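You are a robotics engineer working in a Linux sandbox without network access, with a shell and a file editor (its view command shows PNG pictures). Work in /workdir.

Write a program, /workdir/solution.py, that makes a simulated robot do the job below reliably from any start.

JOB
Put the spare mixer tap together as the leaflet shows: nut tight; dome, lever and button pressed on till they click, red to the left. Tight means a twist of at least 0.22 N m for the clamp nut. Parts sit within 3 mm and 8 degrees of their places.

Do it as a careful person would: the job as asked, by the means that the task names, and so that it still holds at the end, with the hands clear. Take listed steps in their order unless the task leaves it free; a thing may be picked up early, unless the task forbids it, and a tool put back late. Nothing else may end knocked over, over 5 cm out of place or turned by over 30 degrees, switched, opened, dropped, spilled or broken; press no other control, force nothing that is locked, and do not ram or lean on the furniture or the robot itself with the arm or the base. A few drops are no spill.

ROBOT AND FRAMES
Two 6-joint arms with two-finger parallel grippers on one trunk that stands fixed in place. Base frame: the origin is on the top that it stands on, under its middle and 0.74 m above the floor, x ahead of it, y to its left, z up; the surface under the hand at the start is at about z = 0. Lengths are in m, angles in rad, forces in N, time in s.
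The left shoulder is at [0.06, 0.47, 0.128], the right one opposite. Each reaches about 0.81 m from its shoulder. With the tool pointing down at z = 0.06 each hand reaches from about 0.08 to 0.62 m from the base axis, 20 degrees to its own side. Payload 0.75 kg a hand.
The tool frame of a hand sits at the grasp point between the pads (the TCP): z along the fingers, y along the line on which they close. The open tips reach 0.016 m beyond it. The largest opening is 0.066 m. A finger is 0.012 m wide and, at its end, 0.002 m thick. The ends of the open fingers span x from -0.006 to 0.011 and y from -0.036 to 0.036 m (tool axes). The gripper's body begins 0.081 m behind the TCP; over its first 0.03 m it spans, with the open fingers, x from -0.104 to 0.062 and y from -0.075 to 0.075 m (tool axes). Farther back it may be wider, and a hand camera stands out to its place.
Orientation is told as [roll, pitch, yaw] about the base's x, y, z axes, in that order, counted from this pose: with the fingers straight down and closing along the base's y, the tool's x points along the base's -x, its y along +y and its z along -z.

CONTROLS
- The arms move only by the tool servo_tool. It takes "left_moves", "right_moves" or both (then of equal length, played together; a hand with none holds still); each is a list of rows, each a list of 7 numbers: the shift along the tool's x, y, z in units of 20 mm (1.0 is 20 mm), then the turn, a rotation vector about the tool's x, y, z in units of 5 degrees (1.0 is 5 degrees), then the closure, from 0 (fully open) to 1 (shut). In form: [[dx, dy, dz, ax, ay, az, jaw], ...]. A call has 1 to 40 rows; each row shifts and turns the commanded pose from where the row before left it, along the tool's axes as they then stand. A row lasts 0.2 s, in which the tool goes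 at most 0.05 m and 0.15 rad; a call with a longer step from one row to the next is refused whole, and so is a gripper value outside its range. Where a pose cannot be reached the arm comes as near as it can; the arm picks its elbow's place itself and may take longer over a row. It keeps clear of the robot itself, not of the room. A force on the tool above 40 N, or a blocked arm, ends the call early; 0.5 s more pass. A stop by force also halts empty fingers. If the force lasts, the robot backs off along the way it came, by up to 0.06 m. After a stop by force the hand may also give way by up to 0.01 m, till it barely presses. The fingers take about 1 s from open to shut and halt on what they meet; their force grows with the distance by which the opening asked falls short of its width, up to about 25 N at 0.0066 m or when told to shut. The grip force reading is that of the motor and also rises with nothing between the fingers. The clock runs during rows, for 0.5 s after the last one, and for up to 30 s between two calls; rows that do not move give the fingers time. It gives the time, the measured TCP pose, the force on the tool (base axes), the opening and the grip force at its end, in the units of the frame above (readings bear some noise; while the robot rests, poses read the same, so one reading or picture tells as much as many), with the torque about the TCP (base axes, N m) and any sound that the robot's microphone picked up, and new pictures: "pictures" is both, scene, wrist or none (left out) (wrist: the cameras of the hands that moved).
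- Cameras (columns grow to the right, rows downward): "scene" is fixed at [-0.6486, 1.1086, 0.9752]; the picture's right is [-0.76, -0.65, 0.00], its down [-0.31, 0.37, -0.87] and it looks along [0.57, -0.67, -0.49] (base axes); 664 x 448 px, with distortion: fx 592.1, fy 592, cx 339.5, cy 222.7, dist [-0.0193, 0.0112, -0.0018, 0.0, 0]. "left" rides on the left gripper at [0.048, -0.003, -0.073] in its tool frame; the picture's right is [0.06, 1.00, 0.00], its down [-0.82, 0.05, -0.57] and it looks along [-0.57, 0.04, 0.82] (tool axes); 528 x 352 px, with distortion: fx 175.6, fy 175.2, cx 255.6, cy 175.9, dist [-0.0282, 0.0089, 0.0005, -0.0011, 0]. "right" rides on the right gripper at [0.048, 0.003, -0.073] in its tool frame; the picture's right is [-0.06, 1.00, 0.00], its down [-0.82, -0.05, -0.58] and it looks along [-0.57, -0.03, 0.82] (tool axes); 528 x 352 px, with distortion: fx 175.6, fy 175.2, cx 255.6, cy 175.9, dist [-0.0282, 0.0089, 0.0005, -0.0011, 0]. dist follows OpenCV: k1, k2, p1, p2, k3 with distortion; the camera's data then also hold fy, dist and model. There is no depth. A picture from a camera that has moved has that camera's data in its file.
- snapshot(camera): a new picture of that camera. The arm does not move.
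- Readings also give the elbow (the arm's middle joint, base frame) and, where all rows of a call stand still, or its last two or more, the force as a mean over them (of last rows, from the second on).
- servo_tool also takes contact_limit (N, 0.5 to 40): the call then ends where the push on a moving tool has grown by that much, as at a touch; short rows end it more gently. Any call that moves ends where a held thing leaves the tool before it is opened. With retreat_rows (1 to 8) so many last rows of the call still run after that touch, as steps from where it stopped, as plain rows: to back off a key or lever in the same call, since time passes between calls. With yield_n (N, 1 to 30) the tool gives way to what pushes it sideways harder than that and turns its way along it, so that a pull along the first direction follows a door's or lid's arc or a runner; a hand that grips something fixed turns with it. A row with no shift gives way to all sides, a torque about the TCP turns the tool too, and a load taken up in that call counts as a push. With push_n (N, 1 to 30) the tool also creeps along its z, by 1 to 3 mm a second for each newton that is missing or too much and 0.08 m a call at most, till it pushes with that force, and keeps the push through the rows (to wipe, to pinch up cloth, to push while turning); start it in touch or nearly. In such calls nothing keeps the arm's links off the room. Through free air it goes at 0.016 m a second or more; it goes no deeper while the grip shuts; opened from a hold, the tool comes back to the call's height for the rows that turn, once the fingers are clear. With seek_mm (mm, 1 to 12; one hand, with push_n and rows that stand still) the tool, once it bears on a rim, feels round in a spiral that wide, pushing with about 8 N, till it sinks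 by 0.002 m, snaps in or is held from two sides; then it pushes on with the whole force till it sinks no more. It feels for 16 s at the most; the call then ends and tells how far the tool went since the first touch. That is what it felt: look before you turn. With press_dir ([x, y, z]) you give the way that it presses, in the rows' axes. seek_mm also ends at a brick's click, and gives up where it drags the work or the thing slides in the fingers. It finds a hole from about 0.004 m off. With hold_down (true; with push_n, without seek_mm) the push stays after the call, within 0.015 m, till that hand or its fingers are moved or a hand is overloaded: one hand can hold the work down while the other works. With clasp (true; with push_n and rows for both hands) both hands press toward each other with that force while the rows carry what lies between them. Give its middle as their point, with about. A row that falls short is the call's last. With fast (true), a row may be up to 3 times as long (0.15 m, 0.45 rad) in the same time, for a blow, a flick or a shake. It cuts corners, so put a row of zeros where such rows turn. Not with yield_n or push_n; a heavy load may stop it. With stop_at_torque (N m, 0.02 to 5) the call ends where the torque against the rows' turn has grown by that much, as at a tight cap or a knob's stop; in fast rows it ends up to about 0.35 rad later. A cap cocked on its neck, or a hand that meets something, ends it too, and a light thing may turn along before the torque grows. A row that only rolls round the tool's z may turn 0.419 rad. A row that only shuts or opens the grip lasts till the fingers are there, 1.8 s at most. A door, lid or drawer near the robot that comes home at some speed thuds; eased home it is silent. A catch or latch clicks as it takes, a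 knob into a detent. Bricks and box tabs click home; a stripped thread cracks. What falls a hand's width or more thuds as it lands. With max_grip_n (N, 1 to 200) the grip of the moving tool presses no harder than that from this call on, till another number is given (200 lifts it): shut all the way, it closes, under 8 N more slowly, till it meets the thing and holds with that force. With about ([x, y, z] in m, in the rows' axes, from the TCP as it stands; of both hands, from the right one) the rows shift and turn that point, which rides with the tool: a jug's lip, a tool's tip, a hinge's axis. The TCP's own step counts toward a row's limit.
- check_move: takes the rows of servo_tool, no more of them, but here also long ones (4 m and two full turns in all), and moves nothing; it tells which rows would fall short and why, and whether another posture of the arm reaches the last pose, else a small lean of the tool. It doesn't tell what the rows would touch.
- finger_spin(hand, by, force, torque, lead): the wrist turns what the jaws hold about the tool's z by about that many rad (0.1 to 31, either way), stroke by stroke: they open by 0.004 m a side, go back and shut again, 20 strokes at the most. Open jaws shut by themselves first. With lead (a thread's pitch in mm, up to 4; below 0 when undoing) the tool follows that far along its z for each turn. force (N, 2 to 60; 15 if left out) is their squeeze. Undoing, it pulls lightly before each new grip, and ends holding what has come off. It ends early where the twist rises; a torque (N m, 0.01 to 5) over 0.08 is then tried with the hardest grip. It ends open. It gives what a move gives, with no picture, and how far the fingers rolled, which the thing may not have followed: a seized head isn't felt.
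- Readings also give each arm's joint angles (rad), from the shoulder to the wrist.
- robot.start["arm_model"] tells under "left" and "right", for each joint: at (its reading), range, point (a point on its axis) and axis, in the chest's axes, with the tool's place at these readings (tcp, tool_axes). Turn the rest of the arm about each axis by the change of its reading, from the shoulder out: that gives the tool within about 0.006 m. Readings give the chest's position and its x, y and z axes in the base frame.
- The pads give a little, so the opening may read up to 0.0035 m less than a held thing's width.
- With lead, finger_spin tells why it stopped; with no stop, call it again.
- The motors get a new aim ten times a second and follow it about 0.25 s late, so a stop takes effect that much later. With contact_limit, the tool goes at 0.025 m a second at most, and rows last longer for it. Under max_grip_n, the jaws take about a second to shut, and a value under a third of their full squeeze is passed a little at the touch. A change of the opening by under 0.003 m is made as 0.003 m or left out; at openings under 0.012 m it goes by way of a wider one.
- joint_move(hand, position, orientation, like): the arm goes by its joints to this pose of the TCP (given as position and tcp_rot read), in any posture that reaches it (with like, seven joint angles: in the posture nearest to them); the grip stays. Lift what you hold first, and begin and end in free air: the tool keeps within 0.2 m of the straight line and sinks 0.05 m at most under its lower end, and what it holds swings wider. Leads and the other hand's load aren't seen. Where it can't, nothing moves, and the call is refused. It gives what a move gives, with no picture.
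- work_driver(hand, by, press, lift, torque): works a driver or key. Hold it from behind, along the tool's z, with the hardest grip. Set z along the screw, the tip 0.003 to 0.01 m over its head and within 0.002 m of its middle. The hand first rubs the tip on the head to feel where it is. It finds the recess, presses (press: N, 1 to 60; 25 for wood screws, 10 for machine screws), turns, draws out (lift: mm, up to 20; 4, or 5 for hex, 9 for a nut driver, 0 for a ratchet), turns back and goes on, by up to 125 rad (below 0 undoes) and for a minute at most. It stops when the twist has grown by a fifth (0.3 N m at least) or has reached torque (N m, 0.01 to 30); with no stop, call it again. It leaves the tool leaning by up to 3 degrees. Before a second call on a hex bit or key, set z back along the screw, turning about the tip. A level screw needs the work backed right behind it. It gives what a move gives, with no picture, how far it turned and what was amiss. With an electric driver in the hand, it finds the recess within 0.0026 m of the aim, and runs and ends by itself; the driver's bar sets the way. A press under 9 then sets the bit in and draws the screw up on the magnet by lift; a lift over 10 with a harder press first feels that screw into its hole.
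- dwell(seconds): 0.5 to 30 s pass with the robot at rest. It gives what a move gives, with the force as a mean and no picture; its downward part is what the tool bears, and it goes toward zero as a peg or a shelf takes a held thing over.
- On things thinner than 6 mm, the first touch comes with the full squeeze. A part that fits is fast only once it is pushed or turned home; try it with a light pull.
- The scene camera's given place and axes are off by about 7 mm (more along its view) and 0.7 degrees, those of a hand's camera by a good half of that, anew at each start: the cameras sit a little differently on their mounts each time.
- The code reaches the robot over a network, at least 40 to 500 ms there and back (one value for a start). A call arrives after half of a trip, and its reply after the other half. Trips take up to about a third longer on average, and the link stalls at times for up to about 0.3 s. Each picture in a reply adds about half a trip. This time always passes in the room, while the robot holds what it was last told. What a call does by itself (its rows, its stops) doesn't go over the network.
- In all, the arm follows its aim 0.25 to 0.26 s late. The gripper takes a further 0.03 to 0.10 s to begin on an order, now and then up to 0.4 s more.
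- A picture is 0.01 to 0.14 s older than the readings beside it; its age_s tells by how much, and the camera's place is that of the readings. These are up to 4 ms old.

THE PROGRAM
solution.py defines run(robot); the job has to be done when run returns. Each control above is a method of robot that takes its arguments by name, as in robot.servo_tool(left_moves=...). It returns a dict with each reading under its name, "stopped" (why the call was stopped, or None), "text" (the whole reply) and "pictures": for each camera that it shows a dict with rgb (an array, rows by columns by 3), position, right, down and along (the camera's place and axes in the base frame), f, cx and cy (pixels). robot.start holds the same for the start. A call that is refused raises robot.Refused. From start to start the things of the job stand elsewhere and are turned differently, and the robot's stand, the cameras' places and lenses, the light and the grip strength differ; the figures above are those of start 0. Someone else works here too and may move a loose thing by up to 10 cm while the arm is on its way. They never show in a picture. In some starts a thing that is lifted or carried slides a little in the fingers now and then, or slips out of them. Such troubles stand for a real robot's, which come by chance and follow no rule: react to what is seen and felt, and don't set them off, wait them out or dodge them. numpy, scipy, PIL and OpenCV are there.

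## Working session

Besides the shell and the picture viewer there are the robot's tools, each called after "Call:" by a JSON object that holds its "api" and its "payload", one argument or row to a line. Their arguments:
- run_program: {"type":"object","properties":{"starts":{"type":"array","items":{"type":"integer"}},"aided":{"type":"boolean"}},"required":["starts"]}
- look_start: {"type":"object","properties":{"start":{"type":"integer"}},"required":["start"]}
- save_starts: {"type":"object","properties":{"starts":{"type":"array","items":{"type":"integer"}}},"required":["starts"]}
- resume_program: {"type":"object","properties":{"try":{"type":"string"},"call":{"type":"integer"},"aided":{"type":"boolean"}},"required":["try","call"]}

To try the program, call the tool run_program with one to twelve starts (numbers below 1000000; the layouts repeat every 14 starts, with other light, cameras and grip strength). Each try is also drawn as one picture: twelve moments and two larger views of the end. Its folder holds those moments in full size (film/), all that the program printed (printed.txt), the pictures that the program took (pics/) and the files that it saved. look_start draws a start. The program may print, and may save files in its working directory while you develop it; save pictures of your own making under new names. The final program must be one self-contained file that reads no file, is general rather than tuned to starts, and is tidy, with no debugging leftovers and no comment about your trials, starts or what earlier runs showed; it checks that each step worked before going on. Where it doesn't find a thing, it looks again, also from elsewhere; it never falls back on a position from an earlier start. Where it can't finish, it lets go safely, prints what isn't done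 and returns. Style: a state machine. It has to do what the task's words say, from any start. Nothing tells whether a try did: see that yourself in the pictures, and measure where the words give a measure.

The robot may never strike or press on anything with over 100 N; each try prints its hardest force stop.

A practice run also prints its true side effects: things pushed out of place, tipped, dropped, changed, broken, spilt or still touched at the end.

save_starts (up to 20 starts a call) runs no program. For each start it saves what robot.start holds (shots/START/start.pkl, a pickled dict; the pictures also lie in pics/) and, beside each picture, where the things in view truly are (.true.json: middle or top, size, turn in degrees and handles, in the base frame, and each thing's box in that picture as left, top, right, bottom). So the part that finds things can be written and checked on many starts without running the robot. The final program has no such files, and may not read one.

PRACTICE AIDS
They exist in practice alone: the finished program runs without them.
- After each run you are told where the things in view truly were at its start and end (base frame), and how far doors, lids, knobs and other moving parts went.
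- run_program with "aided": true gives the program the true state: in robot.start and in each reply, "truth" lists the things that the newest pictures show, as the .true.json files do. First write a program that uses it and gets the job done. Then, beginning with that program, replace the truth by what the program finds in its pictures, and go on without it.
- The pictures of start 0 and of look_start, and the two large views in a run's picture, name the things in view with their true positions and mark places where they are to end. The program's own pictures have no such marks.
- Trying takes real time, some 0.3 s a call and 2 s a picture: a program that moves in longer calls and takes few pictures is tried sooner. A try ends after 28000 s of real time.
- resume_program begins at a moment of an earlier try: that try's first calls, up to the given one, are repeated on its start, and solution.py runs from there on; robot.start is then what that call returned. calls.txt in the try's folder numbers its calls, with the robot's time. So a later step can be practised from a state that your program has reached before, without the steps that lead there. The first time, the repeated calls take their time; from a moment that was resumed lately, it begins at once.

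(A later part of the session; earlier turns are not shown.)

```bash
cd /workdir && cat src/k_job.py
```

```text
# ---------------------------------------------------------------- the job

class State(Enum):
    SURVEY = auto()
    FIND = auto()
    PICK = auto()
    LIFT_FALLEN = auto()
    HAND_OVER = auto()
    CARRY = auto()
    SET = auto()
    FASTEN = auto()
    CHECK = auto()
    RECOVER = auto()
    GIVE_UP = auto()
    CLEAR = auto()
    DONE = auto()


class Job:
    """Each state is the method of its name, and returns the next state."""

    MOST_TROUBLES = 8       # with one part

    def __init__(self, robot):
        self.robot = robot
        belief = Belief()
        self.hands = [Hand(robot, side, belief) for side in ("left", "right")]
        self.bench = Bench(belief)
        self.hand, self.tap, self.piece = self.hands[0], self.bench.tap, self.bench.piece
        self.waiting = list(PARTS)
        self.vacated = {}           # for each hand, a level place from which it has taken a part
        self.state = State.SURVEY
        self.begin_part()

    def begin_part(self):
        self.part = self.waiting[0]
        self.bench.take_up(self.part)
        self.last_seen = np.array([330.0, 250 * self.part.side, 0])
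        self.turn = 0.0             # of the piece on the tap
        self.grasp = self.part      # or self.part.fallen, while the piece is held as it fell
        self.picked_at = None
        self.fastened = self.may_have_fallen = False
        self.troubles = self.carries = 0

    def run(self):
        while self.state is not State.DONE:
            self.step()
        if self.waiting:
            print("Not done:", ", ".join(part.name for part in self.waiting))

    def step(self):
        try:
            self.state = getattr(self, self.state.name.lower())()
        except (Trouble, self.robot.Refused, np.linalg.LinAlgError) as trouble:
            print(f"{self.part.name}, {self.state.name.lower()}: {trouble}")
            self.troubles += 1
            onward = State.RECOVER if self.troubles <= self.MOST_TROUBLES else State.GIVE_UP
            self.state = {State.GIVE_UP: State.CLEAR, State.CLEAR: State.DONE}.get(self.state, onward)

    # -------- states

    def survey(self):
        for hand in self.hands:
            shot = Shot(hand, self.robot.start["pictures"][hand.side])
            calibrate(shot)
            self.bench.survey(shot)
        return State.FIND

    def find(self):
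        if not self.tap.known:
            self.look_for(self.tap, np.array([330.0, 0, 0]))
        self.bench.take_up(self.part)
        try:
            self.look_for(self.piece, self.last_seen)
        except Trouble:
            if self.carries and self.is_on_tap():
                return State.FASTEN
            self.troubles += 3
            self.may_have_fallen = True
            raise
        self.last_seen = self.piece.pose()[:3, 3]
        if self.piece.shape is CARTRIDGE:
            self.find_key()
        return State.PICK if self.piece.shape is self.part.shape else State.LIFT_FALLEN

    def pick(self):
        part, piece = self.part, self.piece
        favoured = (0, 0, 0.9, -0.9, 1.6)[self.troubles % 5]
        plans = [(best_grip(hand, self.bench, part, part.grips, favoured), hand) for hand in self.hands]
        plans = [(plan[0] + 0.3 * (hand.sign * self.last_seen[1] < 0), plan[1], hand) for plan, hand in plans if plan]
        if not plans:
            raise Trouble("no hand can take it to the tap")
        _, axes, hand = min(plans, key=lambda plan: plan[0])
        self.use(hand)
        hand.gap = WIDEST
        goal = self.way_in(axes)
        self.travel(goal(100))
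        self.look(piece)
        hand.move(goal(45))
        self.look(piece)
        if part.pad and tilt_of(piece.pose()) < 0.1:
            self.settle()
        if part.shape is SEAL:
            axes = self.free_seal()
            goal = self.way_in(axes)
        self.close_in(goal, part, piece)
        upright = pose(piece.pose()[:3, 3]) @ turned(yaw_of(piece.pose()))
        if not part.pad and not self.may_have_fallen:
            self.vacated[hand] = upright[:3, 3]
        if part.shape is SEAL:
            piece.put(inverse(grip_pose(part, upright, axes)) @ upright, doubt(2, 2, 0.06), hand)
        else:
            piece.hand_over(hand, doubt(1.2, 0.6, part.wobble + 0.05 * is_slanted(part, piece.pose()), 0.02))
        self.lift()
        self.look(piece)
        return State.CARRY

    def lift_fallen(self):
        piece, plan = self.piece, best_fallen_grip(self.hands, self.bench, self.part)
        if plan is None:
            raise Trouble("no hand can lift it as it lies")
        hand, grip = plan

        def goal(gap):
            return piece.pose() @ grip @ pose(-UP * max(gap + 17, 0))

        self.use(hand)
        hand.gap = WIDEST
        self.travel(goal(80))
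        self.look()
        hand.move(goal(40))
        self.look()
        self.close_in(goal, self.part.fallen)
        piece.hand_over(hand, doubt(2, 2, 0.08, 0.08))
        self.lift()
        self.look()
        return State.HAND_OVER

    def hand_over(self):
        """Holds the fallen piece up to the other hand, which takes it by its top."""
        part, piece, giver = self.part, self.piece, self.hand
        taker = self.hands[giver is self.hands[0]]
        self.carries += 1
        plan = best_meeting(giver, taker, self.bench, part, piece.local())
        if plan is None:
            raise Trouble("the hands cannot meet")
        frame, axes = plan
        self.travel(giver.stance(MEETING + (0, 130 * giver.sign, -50)))
        giver.move(frame @ inverse(piece.local()))
        self.feel()
        piece.shape, taker.gap, self.hand = part.shape, WIDEST, taker
        piece.loosen(doubt(2, 2, 0.05, 0.05))
        try:
            goal = self.way_in(axes)
            for gap in (80, 45, 25):
                taker.move(goal(gap), pace=20)
                self.look(piece)
            self.close_in(goal, part, piece)
            self.feel()
            piece.hand_over(taker, doubt(1.2, 1, 0.03, 0.03))
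        finally:
            holder, self.hand = piece.parent, taker if piece.parent is giver else giver
            self.grasp = part if holder is taker else part.fallen
            try:
                self.hand.grip(WIDEST)
                self.hand.move(self.hand.pose() @ pose(-70 * UP), pace=10)
            finally:
                self.use(holder)
        self.park()
        place, held = self.vacated.get(taker, self.last_seen), inverse(piece.local())
        self.picked_at, self.carries = pose(place) @ turned(taker.outward(place) - tool_yaw(held)) @ held, 0
        self.look(piece)
        if part.shape is not CARTRIDGE:
            return State.CARRY
        self.put_down()     # its key can be found only when it stands free
        self.last_seen = place
        return State.FIND

    def carry(self):
        hand = self.hand
        self.carries += 1
        for _ in range(3):
            plan = best_turn(hand, self.bench, self.part, self.piece.local(), 0.5)
            if plan is None:
                raise Trouble("the tap is out of reach with this grip")
            self.turn = plan[1]
            self.travel(self.holding_at(self.bench.clearance()))
            self.tap.loosen(doubt(2, 0, 0, 0.02))
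            self.piece.loosen(doubt(0.3, 0.3, self.part.wobble, 0.005))
            if self.look(self.piece)[self.tap]:
                return State.SET
            self.look_for(self.tap, self.tap.pose()[:3, 3])
            self.use(hand)
        raise Trouble("the tap is not seen under it")

    def set(self):
        hand, part = self.hand, self.part
        hand.move(self.holding_at(part.rim + 14), pace=6)
        self.look(self.piece, self.tap)
        for shift, twist in (((0, 0), 0), ((0, 0), 0), ((0.7, 0), 2), ((-0.7, 0), -2), ((0, 0.7), 4), ((0, -0.7), -4)):
            def goal(height):
                return self.holding_at(height, shift, np.radians(twist))

            for gap in (9, 7):
                hand.move(goal(part.rim + gap), pace=3, onward=True)
                self.look(self.piece, self.tap)
            if self.lay_seal() if part.shape is SEAL else self.slide_on(goal):
                return State.FASTEN
            hand.move(goal(part.rim + 9), pace=4)
            self.tap.loosen(doubt(1, 0, 0, 0.01))
            self.piece.loosen(doubt(0.7, 1, part.wobble + 0.005, 0.02))
            self.look(self.piece, self.tap)
        raise Trouble("it does not go onto the tap")

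    def fasten(self):
        part = self.part
        if part.shape is NUT:
            self.fastened = self.screw()
        elif part.clicks:
            if part.shape is BUTTON and not self.fastened:
                self.swing()
            self.fastened = self.fastened or self.press(50)
        else:
            if part.rest > part.seat or not self.is_seated():
                self.press(42 if part.rest > part.seat else 22)
            if part.shape is SPOUT:
                self.swing()
            self.fastened = True
        return State.CHECK

    def check(self):
        part, bench = self.part, self.bench
        self.inspect()
        turn = yaw_of(self.piece.local())
        if not self.is_seated():
            raise Trouble("it is not down in its place")
        if not self.fastened:
            raise Trouble("it is not fast")
        if abs(turn) > 0.1 and (part.keyed or part.swivels):
            raise Trouble("it does not face the front")
        bench.seated.append((part, self.resting(part.seat, turn)))
        bench.restack()
        self.piece.forget()
        self.waiting.pop(0)
        if not self.waiting:
            return State.CLEAR
        self.begin_part()
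        return State.FIND

    def recover(self):
        hand, piece = self.hand, self.piece
        if piece.parent is hand and self.holds():
            if self.carries < 2:
                return State.CARRY if self.grasp is self.part else State.HAND_OVER
            self.put_down()
        if piece.known:
            self.last_seen = piece.pose()[:3, 3]
        at_tap = piece.parent and np.hypot(*(self.last_seen - self.tap.pose()[:3, 3])[:2]) < 45
        self.may_have_fallen |= piece.parent is not None
        if piece.parent is hand:
            piece.forget()
        hand.grip(hand.opening + 14)
        self.withdraw()
        return State.FASTEN if at_tap and self.is_on_tap() else State.FIND

    def give_up(self):
        if self.piece.parent is self.hand and self.holds():
            self.put_down()
        return State.CLEAR

    def clear(self):
        self.hand.grip(WIDEST)
        self.park()
        return State.DONE

    # -------- getting about

    def lowest(self, tool):
        """The height of the fingertips or of the foot of their load."""
        height = placed(tool, TIPS)[2]
        return min(height, (tool @ self.piece.local())[2, 3]) if self.piece.parent is self.hand else height

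    def level(self):
        """The height at which the hand passes over all things."""
        top = self.part.rest + self.part.height if self.piece.parent is self.tap else 0
        return max(self.bench.clearance(), top + MARGIN)

    def lifted(self, tool):
        above = raised(tool, max(self.level() - self.lowest(tool), 0))
        return above if self.hand.posture(above) is not None else self.hand.stance(placed(above, TIPS))

    def withdraw(self):
        self.hand.move(self.lifted(self.hand.pose()), pace=12)

    def travel(self, goal):
        if goal is None:
            raise Trouble("a place is out of reach")
        self.hand.move(self.lifted(self.hand.pose()), self.lifted(goal), goal)

    def park(self):
        hand = self.hand
        place = pose((230, 300 * hand.sign, 230), tool_axes(-0.6 * hand.sign, 0))
        if np.linalg.norm(difference(place, hand.pose())[:3]) > 30:
            self.travel(place)

    def use(self, hand):
        """Works on with this hand, and has the other out of its way."""
        self.hand = self.hands[hand is self.hands[0]]
        self.park()
        self.hand = hand

    # -------- looking

    def look(self, *needed):
        found = self.bench.update(self.hand.shot())
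        if self.piece.parent is self.hand:
            self.feel()
        for thing in needed:
            if not found[thing]:
                raise Trouble(f"the {thing.name} is not seen where it should be")
        return found

    def look_for(self, thing, guess):
        """Takes the empty hands from view to view, those near a guess first, till they have found a thing."""
        views = [(hand, pose((x, y * hand.sign, 210), tool_axes(0, 0))) for hand in self.hands
                 for x in (190, 280, 370, 450) for y in (60, 250, 380) if self.piece.parent is not hand]
        views = sorted((view for view in views if view[0].reaches(view[1])),
                       key=lambda view: np.abs(view[1][:2, 3] - guess[:2]) @ [1, 0.7])
        for hand, view in views:
            self.use(hand)
            hand.gap = WIDEST
            self.travel(view)
            shot = hand.shot()
            found = self.bench.survey(shot)
            if found[thing] or thing is self.piece and self.spot_piece(shot):
                return
        raise Trouble(f"the {thing.name} is nowhere to be seen")

    def views_of(self, place):
        """Pictures of a place on the table from three sides, each with its camera."""
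        views = []
        for hand in sorted(self.hands, key=lambda hand: -hand.sign * place[1]):
            outward = hand.outward(place)
            for offset in ((0, -100), (0, 100), (-50, 0), (10, 0)):
                spot = place * [1, 1, 0] + rotation(UP * outward) @ (*offset, max(self.level(), 150))
                tool = hand.stance(spot, outward)
                if len(views) < 3 and tool is not None and hand.clears_body(tool):
                    self.use(hand)
                    hand.gap = WIDEST
                    self.travel(tool)
                    shot = hand.shot()
                    self.bench.update(shot)
                    views.append((shot, hand.camera()))
        return views

    def spot_piece(self, shot):
        """Searches a picture for the piece.  If it may have fallen, finds out from close by how it lies."""
        piece, fallen, bench = self.piece, self.part.fallen, self.bench
        upright = bench.spot(piece, shot, self.part.pad)
        if not (fallen and self.may_have_fallen):
            return upright
        shape, score, frame = fallen.shape, fallen.score, piece.pose() if upright else None
        if not upright:
            places = self.hand.pose()[:3, 3] + square(100, 3)
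            score, frame = search_fallen(shape, fallen.attitudes, [(shot, self.hand.camera())], bench.floor, places)[0]
        views = self.views_of(placed(frame, shape.centre)) if score > 0.8 * fallen.score else []
        if len(views) < 2:
            return upright
        fits = search_fallen(shape, fallen.attitudes, views, bench.floor, placed(frame, [shape.centre]))
        score, frame = max(fits, key=lambda fit: fit[0] * (1.15 if upright and tilt_of(fit[1]) < 0.35 else 1))
        if score < fallen.score or upright and tilt_of(frame) * np.ptp(shape.points[:, 1]) < 18:
            return upright
        piece.put(frame, doubt(3, 3, 0.1, 0.06))
        piece.shape = self.part.shape if tilt_of(frame) < 1 else shape
        bench.update(views[-1][0])
        return True

    def settle(self):
        """Decides from its height whether the piece is on its pad."""
        frame = self.piece.pose()
        floor = self.bench.floor(frame[None, :3, 3])[0]
        surprise = min((floor + pad - frame[2, 3] for pad in (0, self.part.pad)), key=abs)
        self.piece.belief.measure(np.linalg.solve(twist_map(frame), self.piece.jacobian())[2:3], [surprise], [0.3])

    def find_key(self):
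        """Tells where the cartridge has its key, by looking at its flank from side after side."""
        hand, piece = self.hand, self.piece
        for side in np.radians([180, 90, 270, 0, 135, 225, 45, 315]):
            middle, yaw = piece.pose()[:3, 3], side + np.pi / 2
            yaw += np.pi * (abs(wrap(yaw - hand.outward(middle))) > np.pi / 2)
            view = pose(middle + 125 * heading(side) + 35 * heading(yaw) + UP * 110, tool_axes(yaw, 0))
            if hand.reaches(view) and self.bench.leaves_room(view) and hand.clears_body(view):
                self.travel(view)
                shot = hand.shot()
                turn = key_turn(shot, piece.pose()) if self.bench.update(shot)[piece] else None
                if turn is not None:
                    piece.put(piece.pose() @ turned(turn), doubt(2, 0.3, 0.003, 0.05))
                    self.bench.update(shot)
                    return
        raise Trouble("the cartridge's key is not seen")

    def view_tap(self):
        """Looks at the tap aslant.  Returns the picture and what was found in it."""
        for _ in range(2):
            above = self.bench.on_axis(self.level())
            self.withdraw()
            self.hand.gap = WIDEST
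            self.travel(self.hand.stance(above - 70 * heading(self.hand.outward(above))))
            self.tap.loosen(doubt(1.5, 0, 0, 0.015))
            shot = self.hand.shot()
            found = self.bench.update(shot)
            if found[self.tap]:
                return shot, found
            self.look_for(self.tap, above)
        raise Trouble("the tap is not seen")

    def view_spout(self):
        """Looks at the spout with its arm across the picture, where no finger hides it."""
        hand, above = self.hand, self.bench.on_axis(self.level() + 20)
        outward = hand.outward(above)
        yaw = outward + wrap(2 * (yaw_of(self.piece.pose()) - outward)) / 2
        tools = [hand.stance(above + 25 * heading(yaw) - back * heading(outward), yaw) for back in (0, 30, 60)]
        tools = [tool for tool in tools if tool is not None]
        if tools:
            self.travel(min(tools, key=lambda tool: lean_of(tool) > 0.3))
            self.look(self.tap)

    def inspect(self):
        if not self.is_on_tap():
            raise Trouble("it is not seen on the tap")

    def is_on_tap(self):
        shot, found = self.view_tap()
        return found[self.piece] or self.bench.spot_on_tap(self.part, shot, self.turn)

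    def is_seated(self):
        frame = self.piece.local()
        return frame[2, 3] < self.part.seat + 3 and tilt_of(frame) < 0.12

    # -------- handling

    def regard(self, grips):
        plan = best_grip(self.hand, self.bench, self.part, grips)
        if plan is None:
            raise Trouble("the hand cannot take it to the tap")
        return plan[1]

    def way_in(self, axes):
        """The tool's pose for each gap between the fingertips and the top of the piece."""
        part, piece = self.part, self.piece
        if not is_slanted(part, piece.pose()):
            return lambda gap: backed_off(grip_pose(part, piece.pose(), axes), part.over, gap)
        grip = inverse(piece.pose()) @ grip_pose(part, piece.pose(), axes)
        return lambda gap: piece.pose() @ backed_off(grip, part.over, gap)

    def close_in(self, goal, grasp, *needed):
        """Takes the fingers the last of the way round the piece, and shuts them."""
        hand, self.grasp = self.hand, grasp
        hand.move(goal(12), pace=10)
        self.look(*needed)
        hand.gap = wide_of(grasp.width)
        hand.move(goal(4), pace=4, onward=True)
        hand.home_in(goal(-np.inf), 2.5 if self.part.pad else 1.2)
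        self.look()
        hand.grip(0, self.part.force)

    def lift(self):
        self.feel()
        self.picked_at, self.carries = self.hand.pose(), 0
        self.hand.move(raised(self.picked_at, 7), pace=3)
        self.hand.move(raised(self.picked_at, 45), pace=10, onward=True)
        self.piece.loosen(doubt(0.3, 0.3, self.part.wobble, 0.005))

    def holds(self):
        return -4 < self.hand.opening - self.grasp.width < 4

    def feel(self):
        if not self.holds():
            raise Trouble("the fingers do not hold it")

    def free_seal(self):
        """Tips the seal off its peg with one finger, so that its wall can be pinched.  Returns the axes for that."""
        hand, piece = self.hand, self.piece
        middle, normal = piece.pose()[:3, 3], piece.pose()[:3, 2]
        tray_yaw = yaw_of(self.bench.trays[0].pose()) if self.bench.trays[0].known else 0
        yaw = tray_yaw + np.round((hand.outward(middle) - tray_yaw) / (np.pi / 6)) * np.pi / 6
        side, axes = heading(yaw - np.pi / 2), tool_axes(yaw, 0) @ rotation([-np.pi / 6, 0, 0])

        def finger_at(radius, height):
            return pose(piece.pose()[:3, 3] + radius * side + UP * height - axes @ [3, -12, 16.5], axes)

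        if tilt_of(piece.pose()) > 0.1:
            yaw = np.arctan2(normal[1], normal[0]) - np.pi / 2
        elif middle[2] > self.bench.floor(middle[None])[0] + 4:
            hand.gap = 24
            for step, pace in (((45, 38), 30), ((34, 10), 8)):
                hand.move(finger_at(*step), pace=pace)
                self.look(piece)
            for step in ((30, -4), (23.5, -4.5)):
                hand.move(finger_at(*step), pace=3, onward=True)
            hand.move(finger_at(23.5, 1), finger_at(18, 6), pace=2, onward=True)
            hand.move(finger_at(24, 8), finger_at(26, 23), pace=4)
            piece.put(pose(piece.pose()[:3, 3] - 7.5 * side, rotation(0.27 * np.cross(side, UP))), doubt(2, 1.5, 0.07))
        hand.gap = 20
        return self.regard([(yaw - yaw_of(piece.pose()), 0)])

    def resting(self, height, turn):
        """The piece's pose on the tap when it is let go."""
        return pose(UP * height) @ turned(turn) @ (SPOUT_DROOP if self.part.shape is SPOUT else np.eye(4))

    def holding_at(self, height, shift=(0, 0), twist=0.0):
        """The tool's pose that holds the piece upright at a height on the tap."""
        return self.tap.pose() @ pose((*shift, height)) @ turned(self.turn + twist) @ inverse(self.piece.local())

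    def lay_seal(self):
        """Lets the seal go in line with the rim, which the fingertips cannot pass.  Returns whether it did."""
        level = self.holding_at(BODY_TOP)
        toward_fingers = unit((placed(level, TIPS) - self.bench.on_axis(BODY_TOP)) * [1, 1, 0])
        goal = pose(0.8 * toward_fingers + UP * (self.bench.on_axis(BODY_TOP)[2] - self.lowest(level) + 2.7)) @ level
        self.hand.home_in(goal, 1.8, 0.7, 10)
        if not self.hand.is_at(goal, 1.0, 2.5):
            return False
        self.let_go(self.part.rest, doubt(1, 1.5, 0.1))
        self.inspect()
        return True

    def slide_on(self, goal):
        """Lowers the piece onto the tap.  Returns whether it went on, and is let go."""
        hand, part, clicks = self.hand, self.part, self.hand.clicks
        if not hand.is_at(goal(part.rim + 5), 0.6, 4):
            hand.home_in(goal(part.rim + 5), 4, 0.6)
        height = hand.sink(goal, part.rim + 4, part.rest - 2 * (part.shape is not BUTTON), 12)
        self.fastened = hand.clicks > clicks
        self.feel()
        if height > max(part.rim - 4, part.rest + 2.5) or height > part.rest + 4 and part.rest > part.seat:
            return False
        self.let_go(max(part.rest, height - 4), doubt(0.3, 1.5, 0.006, 0.05))
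        self.inspect()
        return True

    def let_go(self, height, sigmas):
        """Opens, and takes the piece to be at this height on the tap."""
        frame = self.resting(height, yaw_of(inverse(self.tap.pose()) @ self.piece.pose()))
        self.hand.grip(self.part.width + (9 if self.part.shape is SEAL else 14))
        self.piece.put(frame, sigmas, self.tap)

    def put_down(self):
        """Sets what the hand still holds down where it came from, and opens."""
        self.travel(raised(self.picked_at, 20))
        self.hand.sink(lambda height: raised(self.picked_at, height), 20, -8, 6)
        self.piece.forget()
        self.hand.grip(self.grasp.width + 14)
        self.withdraw()

    def over_tap(self):
        """Brings a hand over the tap that need not lean far, its fingers along the slope of the piece if it has one.

        Returns the tool's axes."""
        above, normal, options = self.bench.on_axis(self.level()), self.piece.pose()[:3, 2], []
        for hand in self.hands:
            for roll in (0, 0.5, -0.5, 1, -1, 1.5, -1.5) if tilt_of(self.piece.pose()) > 0.06 else (0,):
                yaw = hand.outward(above) + roll
                tool = hand.stance(above, yaw)
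                if tool is not None:
                    cost = lean_of(tool) + 0.1 * (hand is not self.hand) + 0.1 * abs(roll)
                    options.append((cost + 3 * abs(normal @ heading(yaw)), hand, tool))
        if not options:
            raise Trouble("the tap is out of reach")
        _, hand, tool = min(options, key=lambda option: option[0])
        self.use(hand)
        hand.gap = WIDEST
        self.travel(tool)
        self.look(self.tap)
        return tool[:3, :3]

    def press(self, lead):
        """Presses the piece down with both fingertips; a ring that has caught on the rim is first pressed level.

        Returns whether it clicked."""
        axes = self.over_tap()
        hand, part, piece = self.hand, self.part, self.piece
        gap, top = part.press

        def goal(height):
            return tips_at(self.bench.on_axis(height), axes)

        begin, clicks = max(piece.local()[2, 3] + part.height, BODY_TOP + 3) + 6, hand.clicks
        caught = gap == RIM_GAP and tilt_of(piece.local()) > 0.2 and piece.local()[2, 3] > BODY_TOP - 15
        hand.gap = gap - 7 * caught
        hand.move(goal(begin + 9), pace=8)
        self.look(self.tap)
        hand.home_in(goal(begin), 4)
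        height = begin
        if caught:
            height = hand.sink(goal, begin, BODY_TOP - 6, 8)
            hand.grip(gap)
        height = hand.sink(goal, height, part.seat + top - 12, lead, 10 if part.clicks and self.troubles else 4)
        hand.move(goal(begin + 9), pace=10)
        stuck = height - top > part.seat + 3
        piece.put(self.resting(height - top if stuck else part.seat, yaw_of(piece.local())),
                  doubt(0.3, 3, 0.15, 0.02) if stuck else doubt(0.3, 1.5, 0.006, 0.02), self.tap)
        return hand.clicks > clicks

    def stroke(self, turn, rise, pitch, **options):
        """Grips the piece round the tap's axis and turns it by as much of a turn as the wrist allows.

        Returns how far it turned, and whether it came to a stop that held at a second try."""
        hand, part = self.hand, self.part
        outward, height = hand.outward(self.tap.pose()[:3, 3]), self.piece.local()[2, 3]

        def goal(yaw, above):
            return grip_pose(part, self.tap.pose() @ pose(UP * (height + rise + above)), tool_axes(yaw, lean))

        for lean, half in [(0, 2.4)] + [(lean, half) for lean in LEANS[1:] for half in (1.3, 0.9)]:
            if hand.reaches(*(goal(outward + roll, 14) for roll in (-half, 0, half))):
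                break
        starts = outward + np.linspace(-half, half, 17)
        if part.shape is SPOUT:
            starts = starts[np.abs(np.sin(starts - yaw_of(self.piece.pose()))) > 0.65]
        ends = np.clip(starts + turn, outward - half, outward + half)
        best = np.argmax(np.abs(ends - starts) - 0.01 * np.abs(starts + ends - 2 * outward))
        start, end = starts[best], ends[best]

        def arc(first, last):
            return [goal(yaw, pitch * (yaw - start) / (2 * np.pi) - 1)
                    for yaw in np.linspace(first, last, int(abs(last - first) / 0.4) + 2)[1:]]

        def reached():
            return outward + wrap(tool_yaw(hand.pose()) - outward)

        hand.move(goal(outward, 14), goal(start, 14), pace=10)
        self.look(self.tap)
        hand.move(goal(start, 6), pace=4, onward=True)
        hand.home_in(goal(start, 0), 2.2)
        hand.grip(0)
        self.feel()
        before, firm = reached(), False
        if hand.move(*arc(start, end), pace=3, onward=True, **options):
            stop = reached()
            firm = hand.move(*arc(stop, max(stop - 0.5, outward - 2.8)), pace=3, onward=True, **options)
        self.feel()
        done = reached() - before
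        hand.grip(WIDEST)
        hand.move(goal(reached(), 14), goal(outward, 14), pace=8)
        frame = self.resting(max(height + pitch * done / (2 * np.pi), part.seat), yaw_of(self.piece.local()) + done)
        self.piece.put(frame, doubt(0.3, 0.5, 0.006, 0.06), self.tap)
        self.tap.loosen(doubt(2, 0, 0, 0.03))
        return done, firm

    def screw(self):
        """Turns the nut down till it is tight.  Returns whether it is."""
        self.over_tap()
        total = 0.0
        while total > -12 * np.pi:
            done, firm = self.stroke(-2 * np.pi, 1.5, NUT_PITCH, stop_at_torque=NUT_TORQUE)
            total += min(done, -1)
            if firm:
                return True
        return False

    def swing(self):
        """Turns the spout or the button till it faces the front."""
        is_spout = self.part.shape is SPOUT
        for _ in range(5):
            if is_spout:
                self.view_spout()
            turn = yaw_of(self.piece.local())
            if abs(turn) < (0.03 if is_spout else 0.045):
                break
            self.over_tap()
            if is_spout:
                self.stroke(swing_to_front(self.tap.pose(), turn) if abs(turn) > 0.5 else -turn, -2, 0)
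            else:
                self.stroke(-turn, 1, 0)
            self.inspect()


def run(robot):
    Job(robot).run()
```

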